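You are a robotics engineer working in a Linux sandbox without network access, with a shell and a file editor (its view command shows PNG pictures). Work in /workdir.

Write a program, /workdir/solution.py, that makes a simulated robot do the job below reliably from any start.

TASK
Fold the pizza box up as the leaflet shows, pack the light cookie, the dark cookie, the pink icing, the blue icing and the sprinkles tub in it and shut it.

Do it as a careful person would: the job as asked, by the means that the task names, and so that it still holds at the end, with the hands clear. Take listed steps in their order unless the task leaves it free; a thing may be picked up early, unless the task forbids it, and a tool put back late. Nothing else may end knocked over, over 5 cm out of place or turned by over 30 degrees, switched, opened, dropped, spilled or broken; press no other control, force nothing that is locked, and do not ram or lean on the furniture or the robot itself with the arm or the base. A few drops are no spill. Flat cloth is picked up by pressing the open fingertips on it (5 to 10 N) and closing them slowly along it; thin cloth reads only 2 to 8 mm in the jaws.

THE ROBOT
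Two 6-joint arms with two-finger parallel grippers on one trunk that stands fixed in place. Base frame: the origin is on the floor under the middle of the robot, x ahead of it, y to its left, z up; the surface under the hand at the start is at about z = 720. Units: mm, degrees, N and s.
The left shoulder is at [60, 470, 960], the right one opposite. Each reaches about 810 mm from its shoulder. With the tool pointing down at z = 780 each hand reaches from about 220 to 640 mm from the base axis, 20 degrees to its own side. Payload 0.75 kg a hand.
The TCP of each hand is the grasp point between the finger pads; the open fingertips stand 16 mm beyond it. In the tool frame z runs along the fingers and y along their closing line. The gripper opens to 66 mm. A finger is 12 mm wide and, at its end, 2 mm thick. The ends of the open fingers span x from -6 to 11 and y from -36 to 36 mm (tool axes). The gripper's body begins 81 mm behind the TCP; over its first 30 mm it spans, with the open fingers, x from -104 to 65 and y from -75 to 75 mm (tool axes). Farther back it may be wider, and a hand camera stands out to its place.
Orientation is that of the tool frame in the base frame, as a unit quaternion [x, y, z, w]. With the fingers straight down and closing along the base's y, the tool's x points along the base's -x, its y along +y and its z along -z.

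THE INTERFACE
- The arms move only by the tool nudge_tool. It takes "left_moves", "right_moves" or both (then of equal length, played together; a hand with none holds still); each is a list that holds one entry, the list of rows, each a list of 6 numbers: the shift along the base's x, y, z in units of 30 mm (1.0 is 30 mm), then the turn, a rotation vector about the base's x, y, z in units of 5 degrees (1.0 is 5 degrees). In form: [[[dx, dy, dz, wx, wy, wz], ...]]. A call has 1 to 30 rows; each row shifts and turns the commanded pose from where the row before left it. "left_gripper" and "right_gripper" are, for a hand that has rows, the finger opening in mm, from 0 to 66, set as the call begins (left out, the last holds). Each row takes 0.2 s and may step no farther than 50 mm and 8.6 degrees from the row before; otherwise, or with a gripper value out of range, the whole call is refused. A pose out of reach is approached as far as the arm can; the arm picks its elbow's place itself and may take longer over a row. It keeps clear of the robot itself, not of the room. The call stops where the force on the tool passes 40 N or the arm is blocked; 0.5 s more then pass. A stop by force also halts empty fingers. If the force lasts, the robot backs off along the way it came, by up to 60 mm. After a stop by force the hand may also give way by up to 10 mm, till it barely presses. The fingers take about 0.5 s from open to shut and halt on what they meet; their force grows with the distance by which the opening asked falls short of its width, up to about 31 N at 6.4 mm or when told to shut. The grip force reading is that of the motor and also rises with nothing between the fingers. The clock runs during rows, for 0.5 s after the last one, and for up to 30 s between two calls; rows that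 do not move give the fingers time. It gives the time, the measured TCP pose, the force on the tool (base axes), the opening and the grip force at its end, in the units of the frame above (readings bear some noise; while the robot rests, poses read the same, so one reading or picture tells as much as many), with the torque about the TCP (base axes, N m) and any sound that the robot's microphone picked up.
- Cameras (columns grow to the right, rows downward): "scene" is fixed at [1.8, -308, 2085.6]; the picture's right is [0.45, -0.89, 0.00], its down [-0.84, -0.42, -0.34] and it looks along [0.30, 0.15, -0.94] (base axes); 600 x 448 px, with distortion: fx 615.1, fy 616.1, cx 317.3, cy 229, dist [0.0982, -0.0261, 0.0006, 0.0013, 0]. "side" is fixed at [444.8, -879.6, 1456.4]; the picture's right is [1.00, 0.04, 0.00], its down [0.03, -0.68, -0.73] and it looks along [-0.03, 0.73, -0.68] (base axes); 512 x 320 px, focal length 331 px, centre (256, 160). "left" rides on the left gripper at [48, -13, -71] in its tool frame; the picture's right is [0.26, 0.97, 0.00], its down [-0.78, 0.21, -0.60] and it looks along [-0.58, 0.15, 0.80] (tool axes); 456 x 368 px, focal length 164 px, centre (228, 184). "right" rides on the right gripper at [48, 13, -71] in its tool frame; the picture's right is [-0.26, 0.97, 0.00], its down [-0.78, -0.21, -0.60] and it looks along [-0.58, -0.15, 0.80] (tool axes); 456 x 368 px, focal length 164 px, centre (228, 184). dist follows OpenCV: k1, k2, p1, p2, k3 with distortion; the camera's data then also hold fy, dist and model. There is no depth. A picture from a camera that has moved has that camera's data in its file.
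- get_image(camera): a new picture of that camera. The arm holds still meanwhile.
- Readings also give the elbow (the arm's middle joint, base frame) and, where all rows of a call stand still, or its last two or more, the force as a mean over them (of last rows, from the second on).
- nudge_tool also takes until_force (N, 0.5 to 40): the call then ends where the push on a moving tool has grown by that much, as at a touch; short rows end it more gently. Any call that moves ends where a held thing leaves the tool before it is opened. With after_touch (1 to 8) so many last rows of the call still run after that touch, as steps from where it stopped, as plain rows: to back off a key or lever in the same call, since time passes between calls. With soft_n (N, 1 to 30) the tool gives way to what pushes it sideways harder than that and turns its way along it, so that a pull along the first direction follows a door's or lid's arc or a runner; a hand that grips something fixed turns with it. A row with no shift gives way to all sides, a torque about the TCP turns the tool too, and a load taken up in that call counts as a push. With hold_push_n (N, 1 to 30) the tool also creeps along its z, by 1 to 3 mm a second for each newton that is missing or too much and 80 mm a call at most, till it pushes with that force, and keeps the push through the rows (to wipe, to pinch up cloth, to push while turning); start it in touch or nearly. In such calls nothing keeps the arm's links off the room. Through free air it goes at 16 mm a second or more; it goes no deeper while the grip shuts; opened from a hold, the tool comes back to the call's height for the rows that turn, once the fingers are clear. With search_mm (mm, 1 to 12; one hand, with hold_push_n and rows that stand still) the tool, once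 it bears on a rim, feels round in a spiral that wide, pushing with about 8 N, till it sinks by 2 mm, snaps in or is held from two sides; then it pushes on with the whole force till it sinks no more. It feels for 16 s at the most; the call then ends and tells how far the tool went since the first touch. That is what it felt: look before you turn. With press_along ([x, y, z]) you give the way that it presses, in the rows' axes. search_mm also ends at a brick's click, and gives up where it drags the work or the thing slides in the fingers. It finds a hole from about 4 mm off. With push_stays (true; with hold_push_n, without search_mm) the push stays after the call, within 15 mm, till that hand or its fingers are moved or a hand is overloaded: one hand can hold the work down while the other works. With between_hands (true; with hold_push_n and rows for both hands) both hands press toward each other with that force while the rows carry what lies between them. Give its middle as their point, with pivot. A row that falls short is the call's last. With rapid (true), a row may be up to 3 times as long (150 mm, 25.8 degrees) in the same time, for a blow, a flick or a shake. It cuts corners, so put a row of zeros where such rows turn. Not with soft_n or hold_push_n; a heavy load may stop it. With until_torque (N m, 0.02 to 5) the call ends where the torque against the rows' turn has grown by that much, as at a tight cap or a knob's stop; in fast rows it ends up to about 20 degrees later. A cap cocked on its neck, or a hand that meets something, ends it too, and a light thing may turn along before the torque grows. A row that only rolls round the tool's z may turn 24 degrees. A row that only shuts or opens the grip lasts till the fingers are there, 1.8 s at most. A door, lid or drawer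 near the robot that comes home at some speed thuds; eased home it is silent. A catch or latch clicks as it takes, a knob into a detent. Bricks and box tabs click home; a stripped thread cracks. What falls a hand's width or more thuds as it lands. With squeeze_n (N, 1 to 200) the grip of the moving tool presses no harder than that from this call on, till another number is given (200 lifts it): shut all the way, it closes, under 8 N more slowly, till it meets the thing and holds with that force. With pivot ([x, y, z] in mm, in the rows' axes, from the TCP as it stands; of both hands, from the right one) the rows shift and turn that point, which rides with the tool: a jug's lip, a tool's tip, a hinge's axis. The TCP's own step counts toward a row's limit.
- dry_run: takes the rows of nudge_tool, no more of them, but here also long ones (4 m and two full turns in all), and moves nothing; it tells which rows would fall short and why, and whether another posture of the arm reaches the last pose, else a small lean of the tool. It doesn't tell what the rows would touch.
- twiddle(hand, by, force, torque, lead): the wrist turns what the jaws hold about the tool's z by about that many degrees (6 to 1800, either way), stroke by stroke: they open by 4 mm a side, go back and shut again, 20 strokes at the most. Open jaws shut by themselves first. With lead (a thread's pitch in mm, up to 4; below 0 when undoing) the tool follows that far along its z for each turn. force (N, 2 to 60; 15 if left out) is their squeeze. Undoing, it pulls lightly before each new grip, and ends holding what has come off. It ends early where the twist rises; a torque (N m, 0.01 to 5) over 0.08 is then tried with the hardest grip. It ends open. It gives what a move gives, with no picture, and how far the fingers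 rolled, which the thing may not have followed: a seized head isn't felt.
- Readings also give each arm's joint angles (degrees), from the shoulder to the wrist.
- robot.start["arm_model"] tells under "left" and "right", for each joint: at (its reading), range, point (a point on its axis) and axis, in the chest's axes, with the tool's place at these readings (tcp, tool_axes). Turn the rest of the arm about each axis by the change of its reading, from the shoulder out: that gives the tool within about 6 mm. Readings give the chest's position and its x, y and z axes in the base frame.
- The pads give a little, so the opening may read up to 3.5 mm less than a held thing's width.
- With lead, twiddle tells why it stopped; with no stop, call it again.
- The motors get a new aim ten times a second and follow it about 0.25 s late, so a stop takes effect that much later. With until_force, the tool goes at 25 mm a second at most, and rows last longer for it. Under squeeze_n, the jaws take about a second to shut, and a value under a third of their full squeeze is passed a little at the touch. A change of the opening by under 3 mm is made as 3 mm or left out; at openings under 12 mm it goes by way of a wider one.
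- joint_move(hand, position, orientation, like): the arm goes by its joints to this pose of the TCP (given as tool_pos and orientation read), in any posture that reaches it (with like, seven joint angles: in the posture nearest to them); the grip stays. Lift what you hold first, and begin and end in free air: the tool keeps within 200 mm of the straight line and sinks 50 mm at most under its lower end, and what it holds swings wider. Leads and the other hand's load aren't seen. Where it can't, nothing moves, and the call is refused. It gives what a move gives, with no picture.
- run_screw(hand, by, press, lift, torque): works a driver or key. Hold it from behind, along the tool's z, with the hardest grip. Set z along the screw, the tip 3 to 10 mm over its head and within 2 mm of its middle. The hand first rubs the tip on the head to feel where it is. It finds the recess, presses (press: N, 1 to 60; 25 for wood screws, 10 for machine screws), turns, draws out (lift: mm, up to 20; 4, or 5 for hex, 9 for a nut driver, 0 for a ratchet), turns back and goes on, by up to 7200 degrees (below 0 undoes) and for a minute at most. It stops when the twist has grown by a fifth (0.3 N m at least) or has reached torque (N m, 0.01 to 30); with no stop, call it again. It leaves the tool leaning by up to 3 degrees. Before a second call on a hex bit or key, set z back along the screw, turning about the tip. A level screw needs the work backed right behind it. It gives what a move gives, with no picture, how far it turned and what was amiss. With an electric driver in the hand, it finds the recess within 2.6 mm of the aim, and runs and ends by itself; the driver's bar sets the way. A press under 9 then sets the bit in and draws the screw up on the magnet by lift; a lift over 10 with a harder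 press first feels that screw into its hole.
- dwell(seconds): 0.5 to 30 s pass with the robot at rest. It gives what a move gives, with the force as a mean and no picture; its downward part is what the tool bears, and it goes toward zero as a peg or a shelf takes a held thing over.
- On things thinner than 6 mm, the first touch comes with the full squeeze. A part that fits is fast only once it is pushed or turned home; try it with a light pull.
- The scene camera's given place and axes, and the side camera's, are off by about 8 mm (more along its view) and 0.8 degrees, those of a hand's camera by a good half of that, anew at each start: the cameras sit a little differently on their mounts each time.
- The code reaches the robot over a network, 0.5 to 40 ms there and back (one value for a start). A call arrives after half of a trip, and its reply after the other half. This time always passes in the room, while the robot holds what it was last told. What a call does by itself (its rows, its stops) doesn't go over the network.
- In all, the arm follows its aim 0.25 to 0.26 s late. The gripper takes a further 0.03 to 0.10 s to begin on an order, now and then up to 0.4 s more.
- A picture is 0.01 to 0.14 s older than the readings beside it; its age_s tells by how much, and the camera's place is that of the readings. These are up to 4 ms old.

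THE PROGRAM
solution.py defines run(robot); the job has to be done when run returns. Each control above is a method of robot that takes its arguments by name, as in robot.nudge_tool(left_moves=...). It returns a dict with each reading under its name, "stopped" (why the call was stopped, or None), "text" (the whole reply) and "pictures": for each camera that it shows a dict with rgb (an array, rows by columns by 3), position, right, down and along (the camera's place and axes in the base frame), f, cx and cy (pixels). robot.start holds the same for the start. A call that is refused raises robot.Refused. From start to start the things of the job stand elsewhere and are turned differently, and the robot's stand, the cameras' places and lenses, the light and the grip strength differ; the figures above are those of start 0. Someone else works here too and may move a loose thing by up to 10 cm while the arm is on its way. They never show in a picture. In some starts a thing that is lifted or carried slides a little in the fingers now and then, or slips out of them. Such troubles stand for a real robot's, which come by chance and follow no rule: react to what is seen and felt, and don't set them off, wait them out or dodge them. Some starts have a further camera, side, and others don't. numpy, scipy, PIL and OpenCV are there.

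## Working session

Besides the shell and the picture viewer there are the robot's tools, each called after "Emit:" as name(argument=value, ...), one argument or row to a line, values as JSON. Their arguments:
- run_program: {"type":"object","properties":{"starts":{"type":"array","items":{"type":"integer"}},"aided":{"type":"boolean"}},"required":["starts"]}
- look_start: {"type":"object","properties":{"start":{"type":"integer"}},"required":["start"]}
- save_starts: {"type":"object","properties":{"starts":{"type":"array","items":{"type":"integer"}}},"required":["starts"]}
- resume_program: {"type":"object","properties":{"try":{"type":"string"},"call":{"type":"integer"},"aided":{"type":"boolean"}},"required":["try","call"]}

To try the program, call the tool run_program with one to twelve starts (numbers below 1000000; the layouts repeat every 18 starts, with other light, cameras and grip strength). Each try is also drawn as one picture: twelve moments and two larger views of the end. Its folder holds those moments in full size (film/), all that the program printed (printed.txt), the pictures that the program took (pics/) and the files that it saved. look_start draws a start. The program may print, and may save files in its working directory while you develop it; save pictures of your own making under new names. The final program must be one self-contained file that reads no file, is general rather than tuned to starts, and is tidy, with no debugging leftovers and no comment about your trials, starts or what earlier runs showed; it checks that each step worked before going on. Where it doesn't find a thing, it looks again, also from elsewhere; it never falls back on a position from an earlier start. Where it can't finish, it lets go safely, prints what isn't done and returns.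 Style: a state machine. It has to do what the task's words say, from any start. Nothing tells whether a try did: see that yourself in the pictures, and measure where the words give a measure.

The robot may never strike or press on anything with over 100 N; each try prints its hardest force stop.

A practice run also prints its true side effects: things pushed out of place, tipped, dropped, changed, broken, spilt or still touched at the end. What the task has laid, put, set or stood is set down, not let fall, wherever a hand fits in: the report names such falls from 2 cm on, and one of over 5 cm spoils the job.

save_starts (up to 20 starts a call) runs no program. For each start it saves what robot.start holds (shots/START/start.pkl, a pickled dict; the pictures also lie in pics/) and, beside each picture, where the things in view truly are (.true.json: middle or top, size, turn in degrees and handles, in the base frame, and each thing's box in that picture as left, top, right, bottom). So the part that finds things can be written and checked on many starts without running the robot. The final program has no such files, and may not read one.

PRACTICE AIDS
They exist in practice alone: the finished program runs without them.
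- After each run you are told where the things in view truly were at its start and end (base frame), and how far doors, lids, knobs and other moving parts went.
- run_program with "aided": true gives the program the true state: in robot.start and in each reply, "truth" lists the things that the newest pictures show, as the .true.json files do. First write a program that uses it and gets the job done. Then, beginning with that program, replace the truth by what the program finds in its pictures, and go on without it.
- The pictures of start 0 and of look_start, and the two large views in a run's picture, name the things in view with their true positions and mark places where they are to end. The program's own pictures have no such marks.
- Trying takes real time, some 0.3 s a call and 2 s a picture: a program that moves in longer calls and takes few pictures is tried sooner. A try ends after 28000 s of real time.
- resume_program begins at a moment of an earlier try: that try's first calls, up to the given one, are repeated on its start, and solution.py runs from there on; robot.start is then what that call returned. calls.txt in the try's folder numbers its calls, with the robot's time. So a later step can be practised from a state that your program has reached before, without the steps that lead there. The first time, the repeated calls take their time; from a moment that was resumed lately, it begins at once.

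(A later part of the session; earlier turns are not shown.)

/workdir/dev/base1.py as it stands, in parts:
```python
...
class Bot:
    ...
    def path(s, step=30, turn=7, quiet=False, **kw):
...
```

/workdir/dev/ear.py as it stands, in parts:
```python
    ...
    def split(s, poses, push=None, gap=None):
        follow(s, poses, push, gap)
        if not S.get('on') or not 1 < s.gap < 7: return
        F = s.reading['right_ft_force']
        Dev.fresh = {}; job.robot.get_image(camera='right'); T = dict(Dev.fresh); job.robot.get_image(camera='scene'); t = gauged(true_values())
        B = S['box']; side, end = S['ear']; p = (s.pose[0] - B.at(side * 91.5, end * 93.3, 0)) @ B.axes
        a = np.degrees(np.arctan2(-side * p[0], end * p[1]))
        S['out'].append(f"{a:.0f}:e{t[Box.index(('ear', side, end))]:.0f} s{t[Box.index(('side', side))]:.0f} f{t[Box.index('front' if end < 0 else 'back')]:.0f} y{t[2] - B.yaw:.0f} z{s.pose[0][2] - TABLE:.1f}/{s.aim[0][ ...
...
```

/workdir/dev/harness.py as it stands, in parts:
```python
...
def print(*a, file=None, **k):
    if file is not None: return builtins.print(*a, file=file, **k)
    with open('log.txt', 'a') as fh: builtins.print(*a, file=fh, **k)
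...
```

```bash
cd /workdir; cat src/h_states.py src/e_bench.py
```

```text
# ---------------------------------------------------------------------------------------- the state machine
# Where the right arm best reaches each piece of work: the box's x, y and yaw.

FOR_SIDES, FOR_FRONT = vec(405, -325, 162), vec(412, -385, 187)
FOR_WING, FOR_FLAP = {FAR: vec(365, -222, 167), NEAR: vec(405, -205, 190)}, vec(402, -205, 187)
FOR_PACKING, FOR_HANDOVER, FOR_LID = vec(365, -30, 183), vec(390, -260, 183), vec(370, -150, 183)
ASIDE = vec((0, 0, 0), (15, -15, 6), (-15, -15, -6), (-15, 15, 6), (15, 15, -6))


class Job(Shutter):
    """Each state looks at its part of the job. It acts on it and comes again, or hands on to the next state."""
    TRIES = {'survey': 10, 'sides': 44, 'ears': 32, 'front_wall': 24, 'back_wall': 12, 'wings': 20, 'flap': 12,
             'packing': 50, 'lid': 20}

    def __init__(self, robot):
        super().__init__(robot)
        self.state, self.visits, self.goes, self.misses = 'survey', Counter(), Counter(), Counter()

    def run(self):
        while self.state != 'done':
            self.visits[self.state] += 1
            if self.visits[self.state] > self.TRIES[self.state]:
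                self.give_up()
                return
            self.step()

    def step(self):
        try:
            if self.stale:
                self.look()
            self.state = getattr(self, self.state)() or self.state
        except (Trouble, self.robot.Refused) as trouble:
            print(f'{self.state}: {trouble}')
            self.visits[self.state] += 2
            self.troubles += 1
            if self.state != 'survey':
                self.doubt()
            self.let_go()

    def let_go(self):
        """Frees both hands after trouble."""
        for arm in (self.right, self.left):
            for move in (lambda: self.put_back(arm), lambda: arm.grip(min(arm.gap + 22 * (arm.gap > .8), 66), rows=3),
                         lambda: arm.line(drawn_back(arm.aim, 50), push=0 * Z), lambda: self.park(arm)):
                try:
                    if np.linalg.norm(arm.aim[0] - PARKED[arm.hand][0]) > 40:
                        move()
                except (Trouble, self.robot.Refused):
                    arm.resume()

    def give_up(self):
        self.let_go()
        states = list(self.TRIES)
        print('Not done:', ', '.join(states[states.index(self.state):]))

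    def clear_of_tray(self, place):
        return place - Y * max(0, self.box.placed(*place).points()[:, 1].max() + 10 - self.tray[:, 1].min())

    def work(self, place, action, *args):
        """Does an action if the card is in reach and about at this place; else slides it there, or a little aside."""
        task, off = (action, *args), self.clear_of_tray(place) - self.box.values[:3]
        if np.hypot(*off[:2]) < 40 and abs(off[2]) < 12:
            try:
                action(*args)
                self.goes[task] += 1
                return
            except Unreachable:
                place = place + ASIDE[self.misses[task] % len(ASIDE)]
                self.misses[task] += 1
        self.move_card(self.clear_of_tray(place))

    def survey(self):
        """Finds the blank and calibrates both arms and the cameras on it."""
        self.rig.values[:] = 0
        for arm in (self.left, self.right):
            arm.jump(PARKED[arm.hand])
        views = [self.view('scene')]
        self.box = find_blank(views[0])
        for arm, count in ((self.right, 13), (self.left, 9)):
            for pose in self.stations(arm, count + self.troubles):
                self.travel(arm, pose)
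                views.append(self.view(arm.hand))
            self.park(arm)
        if abs(find_blank(self.view('scene')).values - self.box.values).max() > 2:
            raise Trouble('the blank has been moved')
        self.box, good = calibrate(self.box, views)
        if len(good) < .75 * len(views):
            raise Trouble('the views of the blank disagree')
        self.tray = find_tray(views[0])
        self.feel_fingers()
        return 'sides'

    def tries(self, *task):
        return self.goes[task] + self.misses[task] // 2

    def started(self, side):
        """Whether a side wall is off the table. A small angle hardly shows, so a stroke that held is trusted for two goes."""
        return self.box['side', side] > 23 or self.goes[self.lift_side, side] < 2 * self.strokes[side]

    def sides(self):
        for side in (NEAR, FAR):
            angle = self.box['side', side]
            if angle < 63:
                return self.work(FOR_SIDES, self.lift_side if self.started(side) else self.start_side, side)
            if side not in self.firm or angle < (85, 84, 83, 81, 78)[min(self.tries(self.stand_side, side), 4)]:
                return self.work(FOR_SIDES, self.stand_side, side)
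        return 'ears'

    def ears(self):
        for ear in EARS:
            if self.box[ear] < (83 if self.tries(self.fold_ear, *ear[1:]) < 3 else 70):
                return self.work(FOR_FRONT, self.fold_ear, *ear[1:])
        return 'front_wall'

    def front_wall(self):
        front, fold, tabs = self.box['front'], self.box['ridge'] + self.box['inner'], self.right.clicks
        if tabs > 1 or self.box.locked:
            if tabs < 2 and self.tries(self.seat_tabs) < 3:
                self.work(FOR_FRONT, self.seat_tabs)
            elif not self.level:
                self.work(FOR_FRONT, self.level_ridge)
            else:
                return 'back_wall'
        elif fold > (30 if self.tries(self.lock_front) else 45):
            self.work(FOR_FRONT, self.lock_front)
        elif front > 40:
            self.work(FOR_FRONT, self.roll_front)
        elif front > 15:
            self.work(FOR_FRONT, self.raise_front)
        else:
            self.work(FOR_FRONT, self.tip_over, FRONT)

    def back_wall(self):
        if self.box.slope > 12:
            return 'wings'
        self.work(FOR_FRONT, self.tip_over, BACK)

    def wings(self):
        low = [side for side in (FAR, NEAR) if self.box['wing', side] < 76]
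        if not low:
            return 'flap'
        self.work(FOR_WING[low[0]], self.fold_wing, low[0])

    def flap(self):
        if self.box['flap'] > 50:
            return 'packing'
        self.work(FOR_FLAP, self.fold_flap)

    def packing(self):
        self.find_things()
        loose = [thing for thing in THINGS if not self.packed(thing)]
        if not loose and not self.fallen:
            return 'lid'
        thing = self.lifted if self.fallen or self.lifted in loose else loose[0]
        self.work(FOR_PACKING if self.tray[:, 1].min() > 32 else FOR_HANDOVER, self.pack, thing)

    def lid(self):
        closure, (y, z) = self.box['back'] + self.box['lid'], self.box.flap_edge
        if closure < 150:
            if self.box['flap'] < 56 and closure < 80 and self.tries(self.fold_flap) < self.shuttings + 2:
                self.work(FOR_FLAP, self.fold_flap)
            else:
                self.work(FOR_LID, self.shut_lid)
        elif self.things_show():
            self.expect(UPRIGHT, AJAR)
        elif y < -91 and z > 31:
            self.work(FOR_LID, self.lift_lid)
        elif not self.pressed or closure < 175:
            self.press_lid()
        else:
            return 'done'


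def run(robot):
    Job(robot).run()
# ---------------------------------------------------------------------------------------- looking and getting about

PARKED = {'left': (vec(350, 330, 985), DOWN), 'right': (vec(400, -680, 950), DOWN)}


def gazing(target, R, distance):
    """The pose from which the hand's camera sees a target, clear of the fingers, at this distance."""
    return target - R @ (vec(44, 0, -87) + distance * unit(vec(-.15, 0, 1))), R


class Bench:
    """The two arms, the cameras and what is known of the card."""

    def __init__(self, robot):
        self.robot, self.rig = robot, Rig(robot.start)
        self.left, self.right = (Arm(robot, hand, self.rig.values[Rig.FAULT[hand]]) for hand in ('left', 'right'))
        self.box = Box.flat(400, -250, 180)
        self.stale, self.unsure, self.outcomes, self.trust = False, [], [{}], 99
        self.troubles, self.tray = 0, None

    def view(self, camera):
        arm = {'left': self.left, 'right': self.right}.get(camera)
        if arm:
            arm.grip(66, rows=1)
        return View(self.rig, camera, self.robot.get_image(camera=camera)['pictures'][camera], arm and arm.joints)

    def room(self, pose):
        """How far the hand would be from the card and from whatever is low on the table."""
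        balls = hull(pose)
        to_card = np.linalg.norm(balls[:, None] - self.box.points(), axis=2).min(1)
        return (np.minimum(to_card, balls[:, 2] - TABLE - 25) - HULL[:, 3]).min()

    def body_room(self, pose):
        """How far the hand's body, without its fingers, would be from the card."""
        return (np.linalg.norm(hull(pose)[2:, None] - self.box.points(), axis=2).min(1) - HULL[2:, 3]).min()

    def travel(self, arm, pose, detour=True):
        """Takes an empty hand to a pose in free air, over the top of the card; if need be, by way of a point high in between."""
        here = arm.aim
        needed = min(20, self.room(here) - 3, self.room(pose) - 3)
        for rise, fall in sorted(grid(*[np.arange(0, 241, 40)] * 2), key=sum):
            start, end = shifted(here, rise * Z), shifted(pose, fall * Z)
            if min(arm.margin(start) + 99 * (rise == 0), arm.margin(end)) < -3:
                continue
            way = np.linspace(arm.joints_at(start) if rise else arm.q, arm.joints_at(end), 16)
            if min(self.room(arm.pose_at(q)) for q in way) > needed:
                break
        else:
            if not detour:
                raise Trouble(f'the {arm.hand} hand finds no free way')
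            self.travel(arm, (vec(*(here[0] + pose[0])[:2] / 2, TABLE + 320), DOWN), False)
            return self.travel(arm, pose, False)
        if rise:
            arm.line(start, step=45)
        try:
            arm.jump(end)
        except self.robot.Refused:
            for q in way[3::4]:
                arm.jump(arm.pose_at(q))
        if fall:
            arm.line(pose, step=45)

    def park(self, arm):
        self.travel(arm, PARKED[arm.hand])

    def stations(self, arm, count):
        """A short tour of widely different postures from which the hand's camera sees the flat blank."""
        poses = []
        for y, distance, heading, tilt, way in grid((-130, 60, 250), (200, 290), np.arange(0, 360, 45), (0, 25, 45),
                                                    np.arange(0, 360, 60)):
            pose = gazing(self.box.at(0, y, 0), turn(tilt * vec(*cos_sin(way), 0)) @ turn(heading * Z) @ DOWN, distance)
            if arm.margin(pose) > 10 and self.room(pose) > 40 and (hull(pose)[:, 0] + HULL[:, 3]).max() < 600:
                poses.append(pose)
        q = np.array([arm.joints_at(pose) for pose in poses]) * vec(3, 2, 2, 1, 2, .7)
        chosen = [np.linalg.norm(q - q.mean(0), axis=1).argmin()]
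        while len(chosen) < count:
            chosen.append(np.linalg.norm(q[:, None] - q[chosen], axis=2).min(1).argmax())
        tour = [chosen.pop(0)]
        while chosen:
            tour.append(chosen.pop(np.linalg.norm(q[chosen] - q[tour[-1]], axis=1).argmin()))
        return [poses[k] for k in tour]

    def feel_fingers(self):
        """Finds the right hand's true length by touching the blank, away from the shoulder, where the arm yields enough."""
        def plan(x, y, heading):
            return [(vec(x, y, TABLE + z), turn(heading * Z) @ DOWN) for z in (70, 12)]

        arm, heights = self.right, []
        arm.grip(0)
        places = np.array([self.box.at(x, y, 0)[:2] for x, y in grid((0, 60, -60), (-120, -40, 40, 120, 220))])
        places = places[places[:, 0] > 290]
        for reach in (430, 370):
            order = abs(np.linalg.norm(places - SHOULDER[arm.hand][:2], axis=1) - reach).argsort()
            _, (above, near) = arm.easiest(plan, [(*places[k], heading) for k in order[:3] for heading in (0, 45, -45)])
            self.travel(arm, above)
            arm.line(near)
            for depth in (11, 13, 15, 17):
                arm.line(shifted(near, -depth * Z), step=5)
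                if arm.pose[0][2] > arm.aim[0][2] + 4:
                    break
            heights.append(arm.pose[0][2] - TABLE - 2 * HALF_THICKNESS)
            arm.line(above)
        arm.longer += np.mean(heights)
        self.stale = True

    def look(self):
        """Finds the card anew; where creases have been worked on, the right hand's camera looks from two ends."""
        arm, views = self.right, []
        lid_work = any(BLANK.carries[BLANK.names.index('back'), BLANK.names.index(name)] for name in self.unsure)
        x = 50 * np.mean([name[1] for name in self.unsure if isinstance(name, tuple)] or [0])
        y = 170 if lid_work and self.box.slope < 70 else 0
        guesses = [Box(values) for values in np.unique(
            [self.box.with_angles(angles).values for angles in [{}] + self.outcomes * bool(self.unsure)], axis=0)]
        distance = max(270, max(guess.points()[:, 2].max() for guess in guesses) - TABLE + 130)
        for tilt in ((30, -30), (15, -38), (38, -15))[self.troubles % 3] if self.unsure else ():
            def plan(lean, heading):
                R = turn(tilt * self.box.axes[:, 0]) @ turn((self.box.yaw + 180 + heading) * Z) @ turn(lean * Y) @ DOWN
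                return [gazing(self.box.at(x, y, 25 + y / 4), R, distance)]
            self.travel(arm, arm.easiest(plan, grid((0, -15, 15), (0, 25, -25, 60, -60)), enough=10)[1][0])
            views.append(self.view('right'))
        self.park(arm)
        views.insert(0, self.view('scene'))
        box = max((track(guess, views, self.unsure, self.trust) for guess in guesses), key=lambda box: support(box, views))
        if agreement(box, views) < .5:
            self.unsure = BLANK.names[1:]
            raise Trouble('the card is not to be seen as expected')
        self.box, self.stale, self.unsure = box, False, []

    def expect(self, *outcomes):
        """Notes how an action on some creases should leave them, and how else it may turn out."""
        self.box, self.outcomes = self.box.with_angles(outcomes[0]), list(outcomes)
        self.doubt(99)

    def doubt(self, trust=6):
        """Has the next look go into the creases that were last worked on, with this much trust in their outcome."""
        self.unsure = [name for name in BLANK.names if name in self.outcomes[0] or name in self.unsure]
        self.stale, self.trust = True, trust

    def strayed(self):
        """How far the scene shows the card from where it is taken to be, in x, y and yaw."""
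        return (track(self.box, [self.view('scene')]).values - self.box.values)[:3]

    def likeness(self):
        """How well the scene bears out that the card lies on the table, wherever that is."""
        views = [self.view('scene')]
        return agreement(track(self.box, views), views)

    def approach(self, arm, pose, gap):
        """Goes to the pose from which an action begins, and makes sure that the card has not been moved."""
        arm.grip(gap, rows=1)
        self.travel(arm, pose)
        self.stale = True
        if np.linalg.norm(self.strayed() * (1, 1, 2)) > 5:
            raise Trouble('the card has been moved')

    def pin(self):
        """The left hand holds the box down by the ridge of its front wall."""
        def plan(pitch, roll, x, heading):
            pointing = self.box.axes @ turn(heading * Z) @ vec(0, *cos_sin(-pitch))
            on = self.box.at(x, -92, 50), tool_axes(np.cross(pointing, Z), pointing) @ turn(roll * Z)
            return [shifted(on, 45 * Z), on]

        arm = self.left
        _, (above, on) = arm.easiest(plan, grid((52, 45), (0, 90, -90), (0, 30, 60), (10, -10, 30, -30)))
        self.approach(arm, above, 0)
        arm.line(on, step=15)
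        arm.press(-10 * Z)

    def unpin(self):
        self.left.shift(45 * Z, push=0 * Z)
        self.park(self.left)
```

```bash
cd /workdir; cat > tmp/mont.py <<'E'
import sys, glob, os, cv2, numpy as np
d, lo, hi = sys.argv[1], int(sys.argv[2]), int(sys.argv[3])
cams = sys.argv[4].split(',') if len(sys.argv) > 4 else ['left','right','scene']
fs = sorted((int(os.path.basename(f).split('_')[0]), f) for f in glob.glob(f'runs/{d}/pics/*.png') if os.path.basename(f).split('_')[1][:-4] in cams)
ims=[]
for n,f in fs:
    if lo<=n<=hi:
        im=cv2.imread(f)
        if 'scene' in f:
            im=im[90:330,230:530]
        im=cv2.resize(im,(400,320))
        cv2.putText(im,os.path.basename(f),(5,20),0,.6,(0,0,255),2)
        ims.append(im)
while len(ims)%4: ims.append(np.zeros_like(ims[0]))
cv2.imwrite('tmp/mont.png',np.vstack([np.hstack(ims[k:k+4]) for k in range(0,len(ims),4)]))
print(len(ims))
E
python3 tmp/mont.py 127_start224 660 770 left,scene; awk 'NR>=655 && NR<=756' runs/127_start224/calls.txt | cut -c1-200 | awk '{printf "%s %s %s | ", $1,$2,substr($4,1,3)}'
```

```text
24
655 1133.5 get | 656 1134.4 nud | 657 1135.9 nud | 658 1137.4 nud | 659 1138.2 nud | 660 1141.3 nud | 661 1142.8 nud | 662 1146.2 nud | 663 1148.3 nud | 664 1149.8 nud | 665 1152.3 joi | 666 1154.5 joi | 667 1155.5 nud | 668 1155.5 get | 669 1157.2 joi | 670 1158.0 nud | 671 1158.0 get | 672 1159.6 joi | 673 1159.6 get | 674 1169.7 get | 675 1173.7 nud | 676 1176.2 joi | 677 1176.3 get | 678 1177.8 nud | 679 1178.5 nud | 680 1179.2 nud | 681 1179.9 nud | 682 1179.9 get | 683 1181.4 nud | 684 1182.1 nud | 685 1182.8 nud | 686 1183.5 nud | 687 1183.6 get | 688 1184.5 nud | 689 1185.2 nud | 690 1185.9 nud | 691 1186.6 nud | 692 1187.3 nud | 693 1187.3 get | 694 1188.2 nud | 695 1188.9 nud |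 696 1189.6 nud | 697 1190.3 nud | 698 1191.0 nud | 699 1191.0 get | 700 1191.9 nud | 701 1192.7 nud | 702 1193.4 nud | 703 1194.1 nud | 704 1195.8 nud | 705 1197.3 nud | 706 1198.0 nud | 707 1205.0 nud | 708 1206.7 nud | 709 1208.2 nud | 710 1210.8 joi | 711 1213.5 joi | 712 1214.2 nud | 713 1214.2 get | 714 1215.8 joi | 715 1216.5 nud | 716 1216.5 get | 717 1218.4 joi | 718 1218.4 get | 719 1229.2 get | 720 1232.7 nud | 721 1235.1 joi | 722 1235.1 get | 723 1236.7 nud | 724 1237.4 nud | 725 1238.1 nud | 726 1238.8 nud | 727 1238.8 get | 728 1240.3 nud | 729 1241.0 nud | 730 1241.7 nud | 731 1242.4 nud | 732 1243.1 nud | 733 1243.1 get | 734 1244.0 nud | 735 1244.8 nud | 736 1245.5 nud | 737 1246.2 nud | 738 1246.9 nud | 739 1246.9 get | 740 1247.8 nud | 741 1248.5 nud | 742 1249.2 nud | 743 1249.9 nud | 744 1251.4 nud | 745 1253.0 nud | 746 1253.7 nud | 747 1259.8 nud | 748 1260.9 nud | 749 1262.4 nud | 750 1264.9 joi | 751 1267.5 joi | 752 1268.2 nud | 753 1268.2 get | 754 1270.1 joi | 755 1270.8 nud | 756 1270.8 get | 
```

View /workdir/tmp/mont.png

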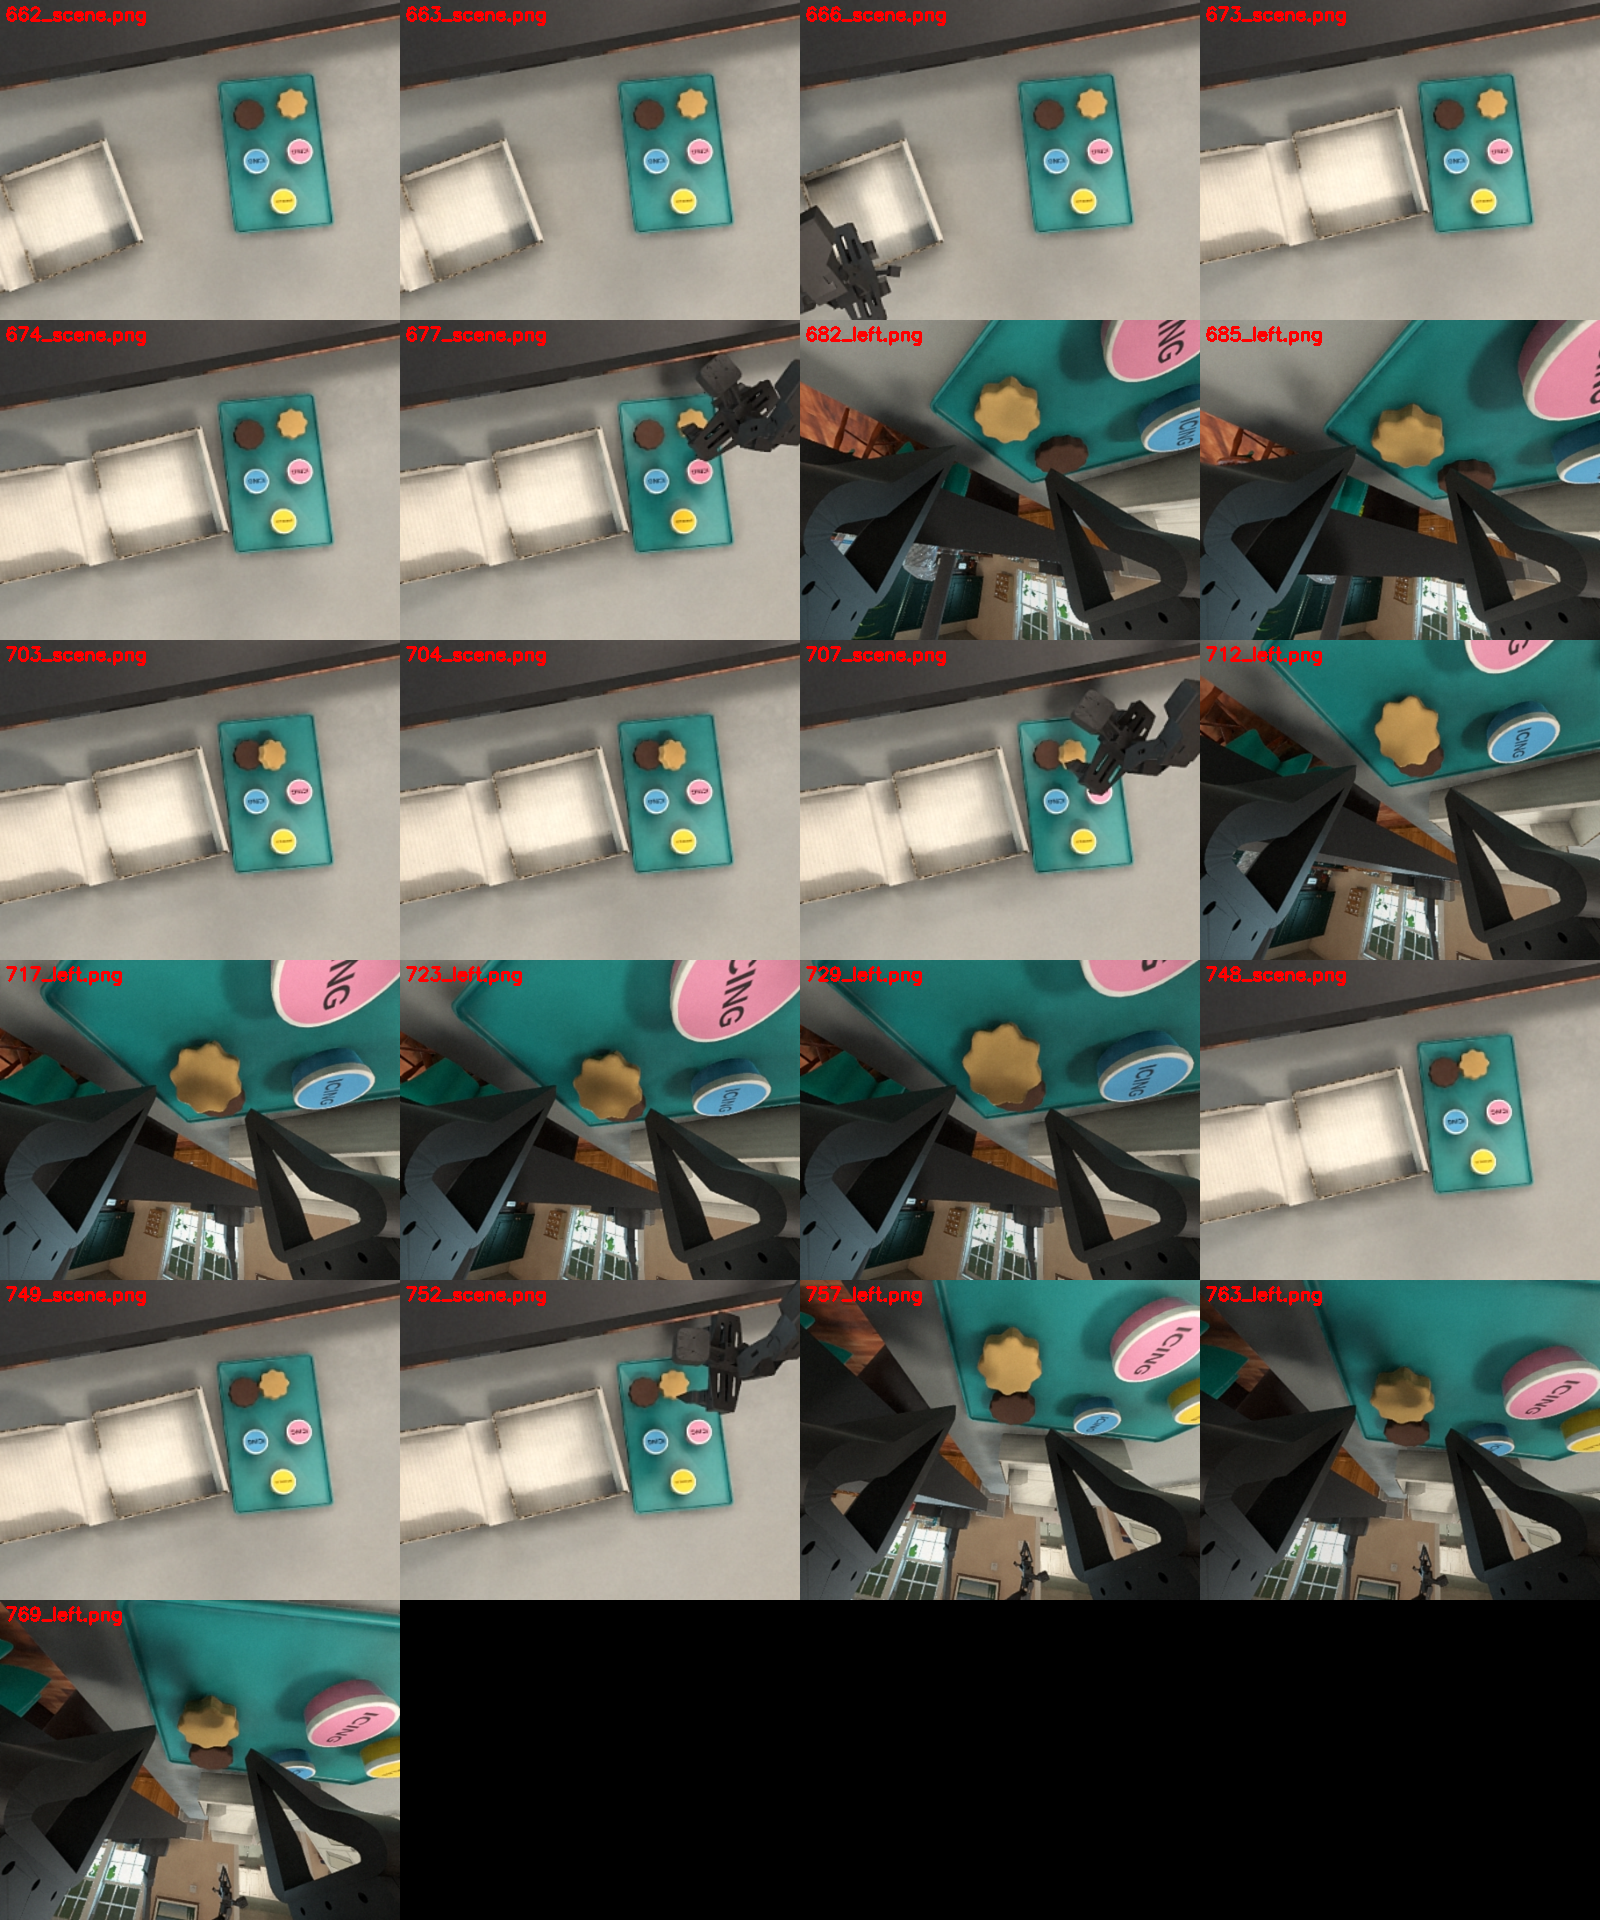

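```bash
cd /workdir; python3 tmp/mont.py 127_start224 780 870 left,scene
```

```text
16
```

View /workdir/tmp/mont.png

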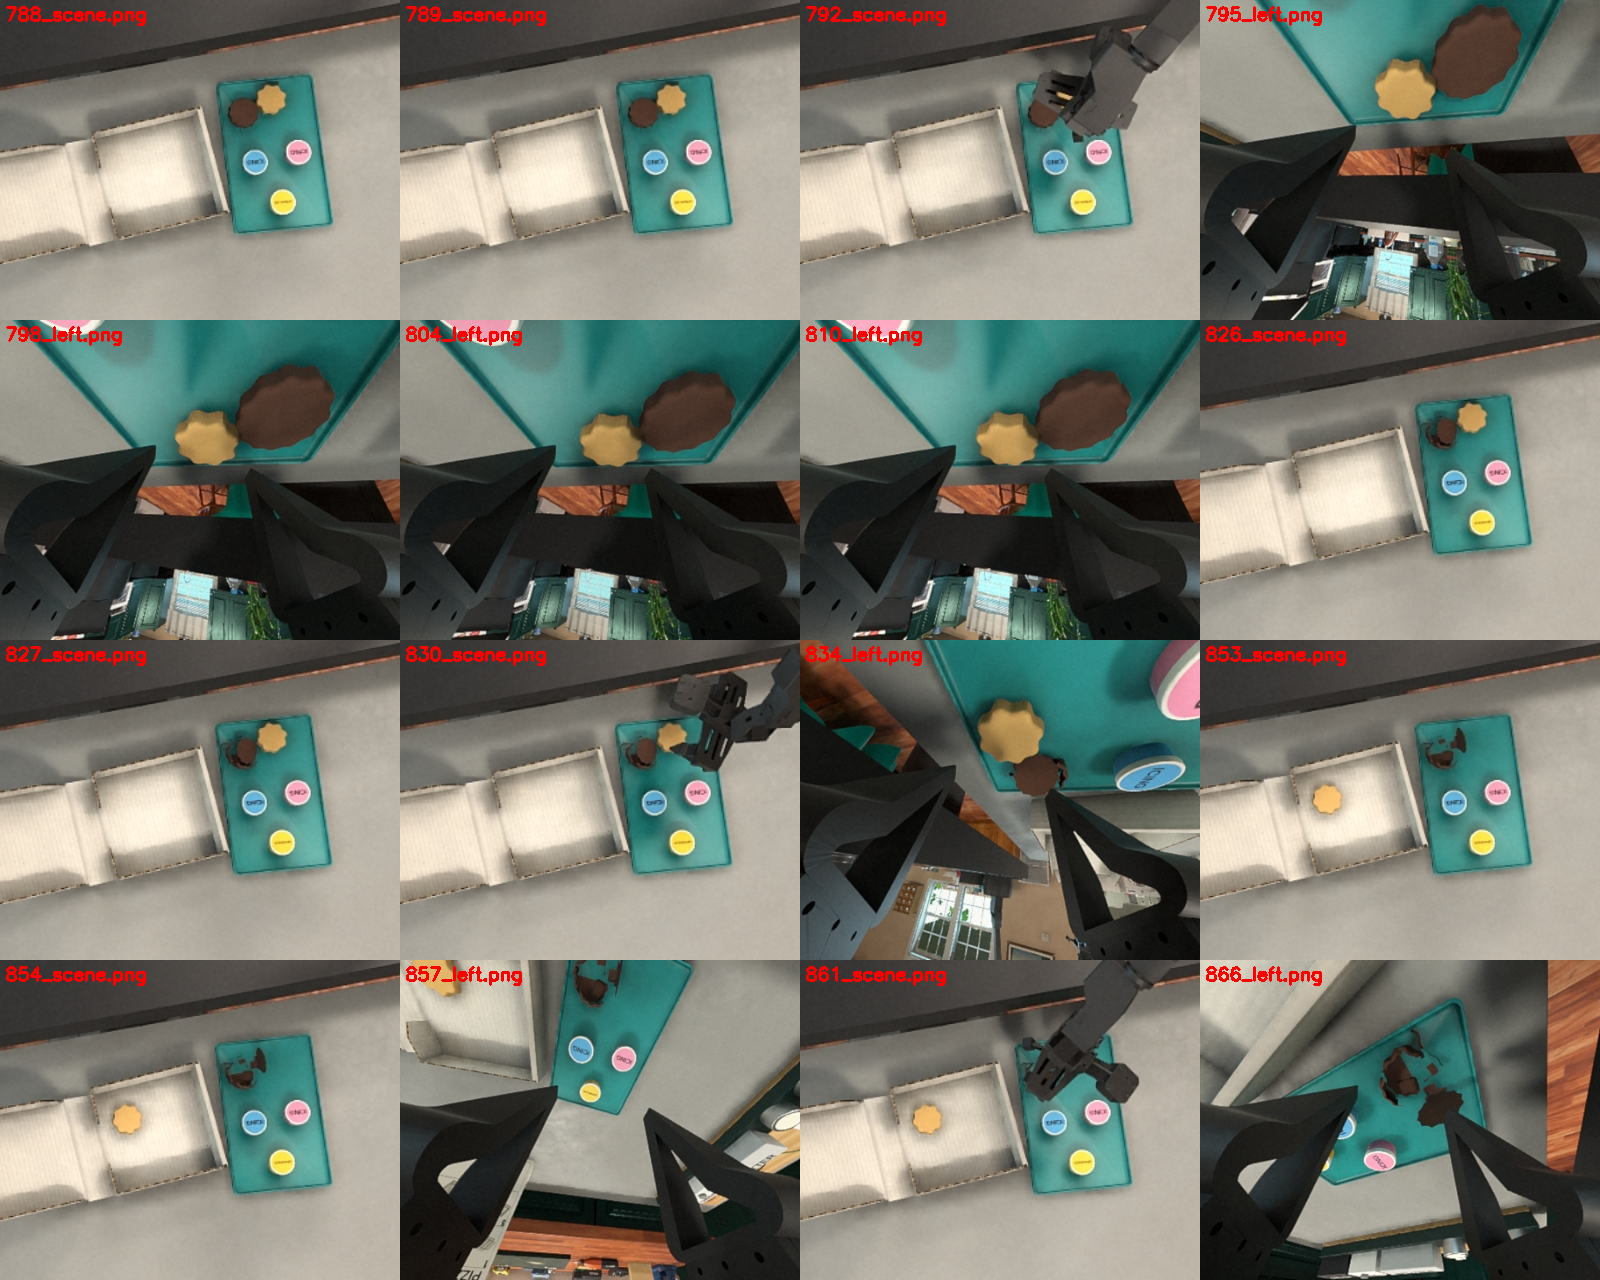

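```bash
cd /workdir; ls runs/127_start231/pics | grep png | sort -n | awk -F_ '$1>620' | tr '\n' ' '; python3 tmp/mont.py 127_start231 760 1000 scene
```

```text
622_scene.png 627_scene.png 639_right.png 642_right.png 644_scene.png 645_scene.png 648_scene.png 653_right.png 671_scene.png 672_scene.png 675_scene.png 680_right.png 686_right.png 692_right.png 710_scene.png 711_scene.png 714_scene.png 719_right.png 725_right.png 731_right.png 737_right.png 753_scene.png 754_scene.png 757_scene.png 764_scene.png 765_scene.png 768_scene.png 773_right.png 779_right.png 797_scene.png 798_scene.png 801_scene.png 806_right.png 810_right.png 824_right.png 827_right.png 829_scene.png 830_scene.png 833_scene.png 838_right.png 844_right.png 851_right.png 854_right.png 856_scene.png 857_scene.png 860_scene.png 865_right.png 871_right.png 879_right.png 882_right.png 884_scene.png 885_scene.png 888_scene.png 893_right.png 899_right.png 907_right.png 910_right.png 912_scene.png 913_scene.png 916_scene.png 921_right.png 927_right.png 934_right.png 937_right.png 939_scene.png 940_scene.png 943_scene.png 950_scene.png 951_scene.png 954_scene.png 959_right.png 965_right.png 971_right.png 990_scene.png 991_scene.png 994_scene.png 999_right.png 1005_right.png 1024_scene.png 1025_scene.png 1028_scene.png 1035_scene.png 1038_scene.png 1043_scene.png 1055_right.png 1058_right.png 1060_scene.png 1063_scene.png 1070_scene.png 1082_right.png 1085_right.png 1087_scene.png 1090_scene.png 1095_scene.png 1122_right.png 1125_right.png 1127_scene.png 1128_scene.png 1131_scene.png 1138_right.png 1141_right.png 1143_scene.png 1144_scene.png 28
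```

View /workdir/runs/127_start231/film.png

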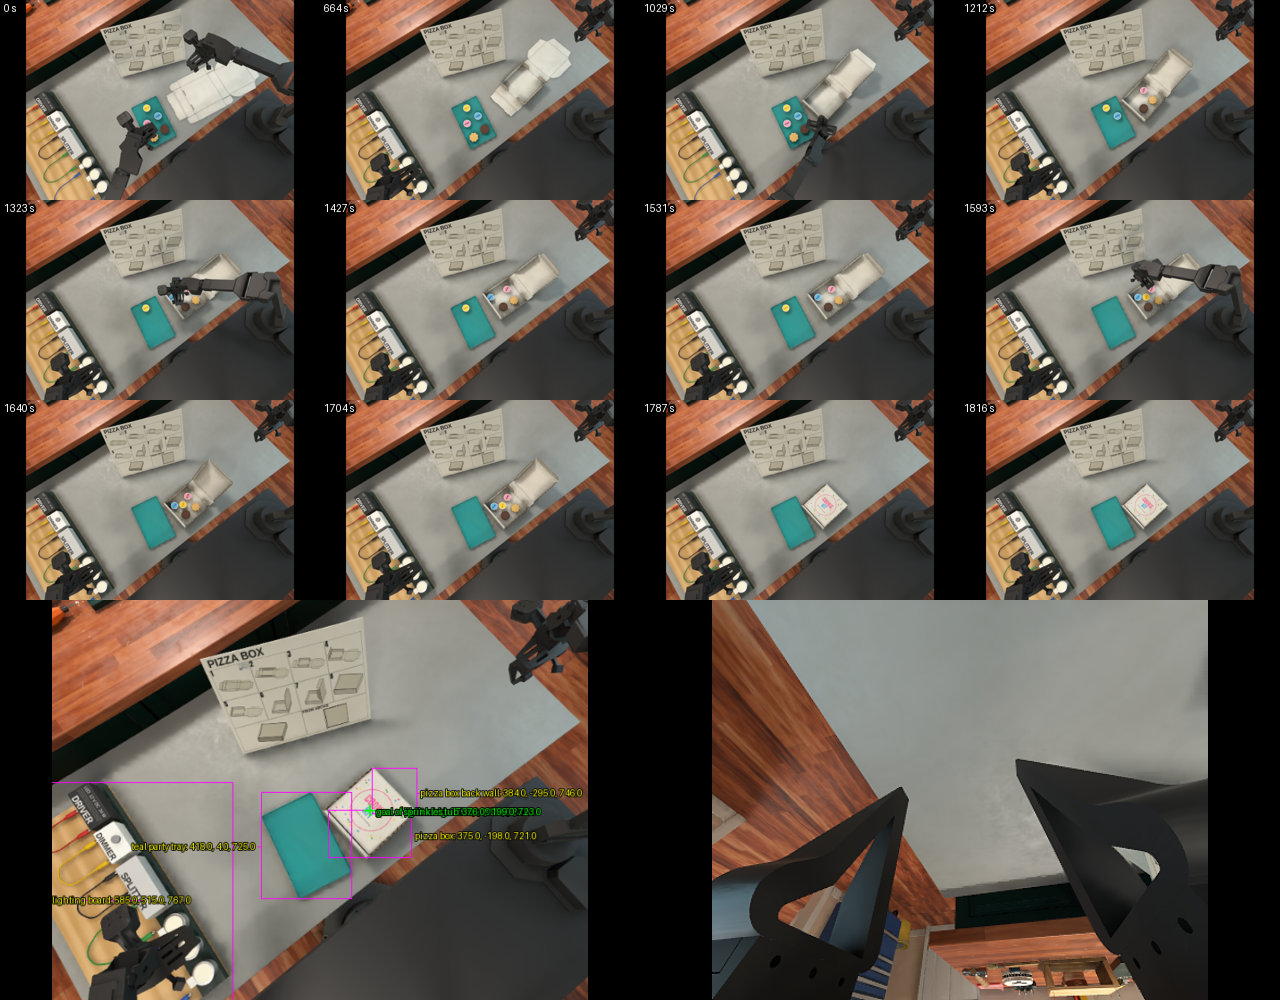

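```bash
cd /workdir; sed -i 's/im=im\[90:330,230:530\]/im=im[int(os.environ.get("Y",90)):int(os.environ.get("Y",90))+240,int(os.environ.get("X",230)):int(os.environ.get("X",230))+300]/' tmp/mont.py; X=170 Y=90 python3 tmp/mont.py 127_start231 764 872 scene,right
```

```text
24
```

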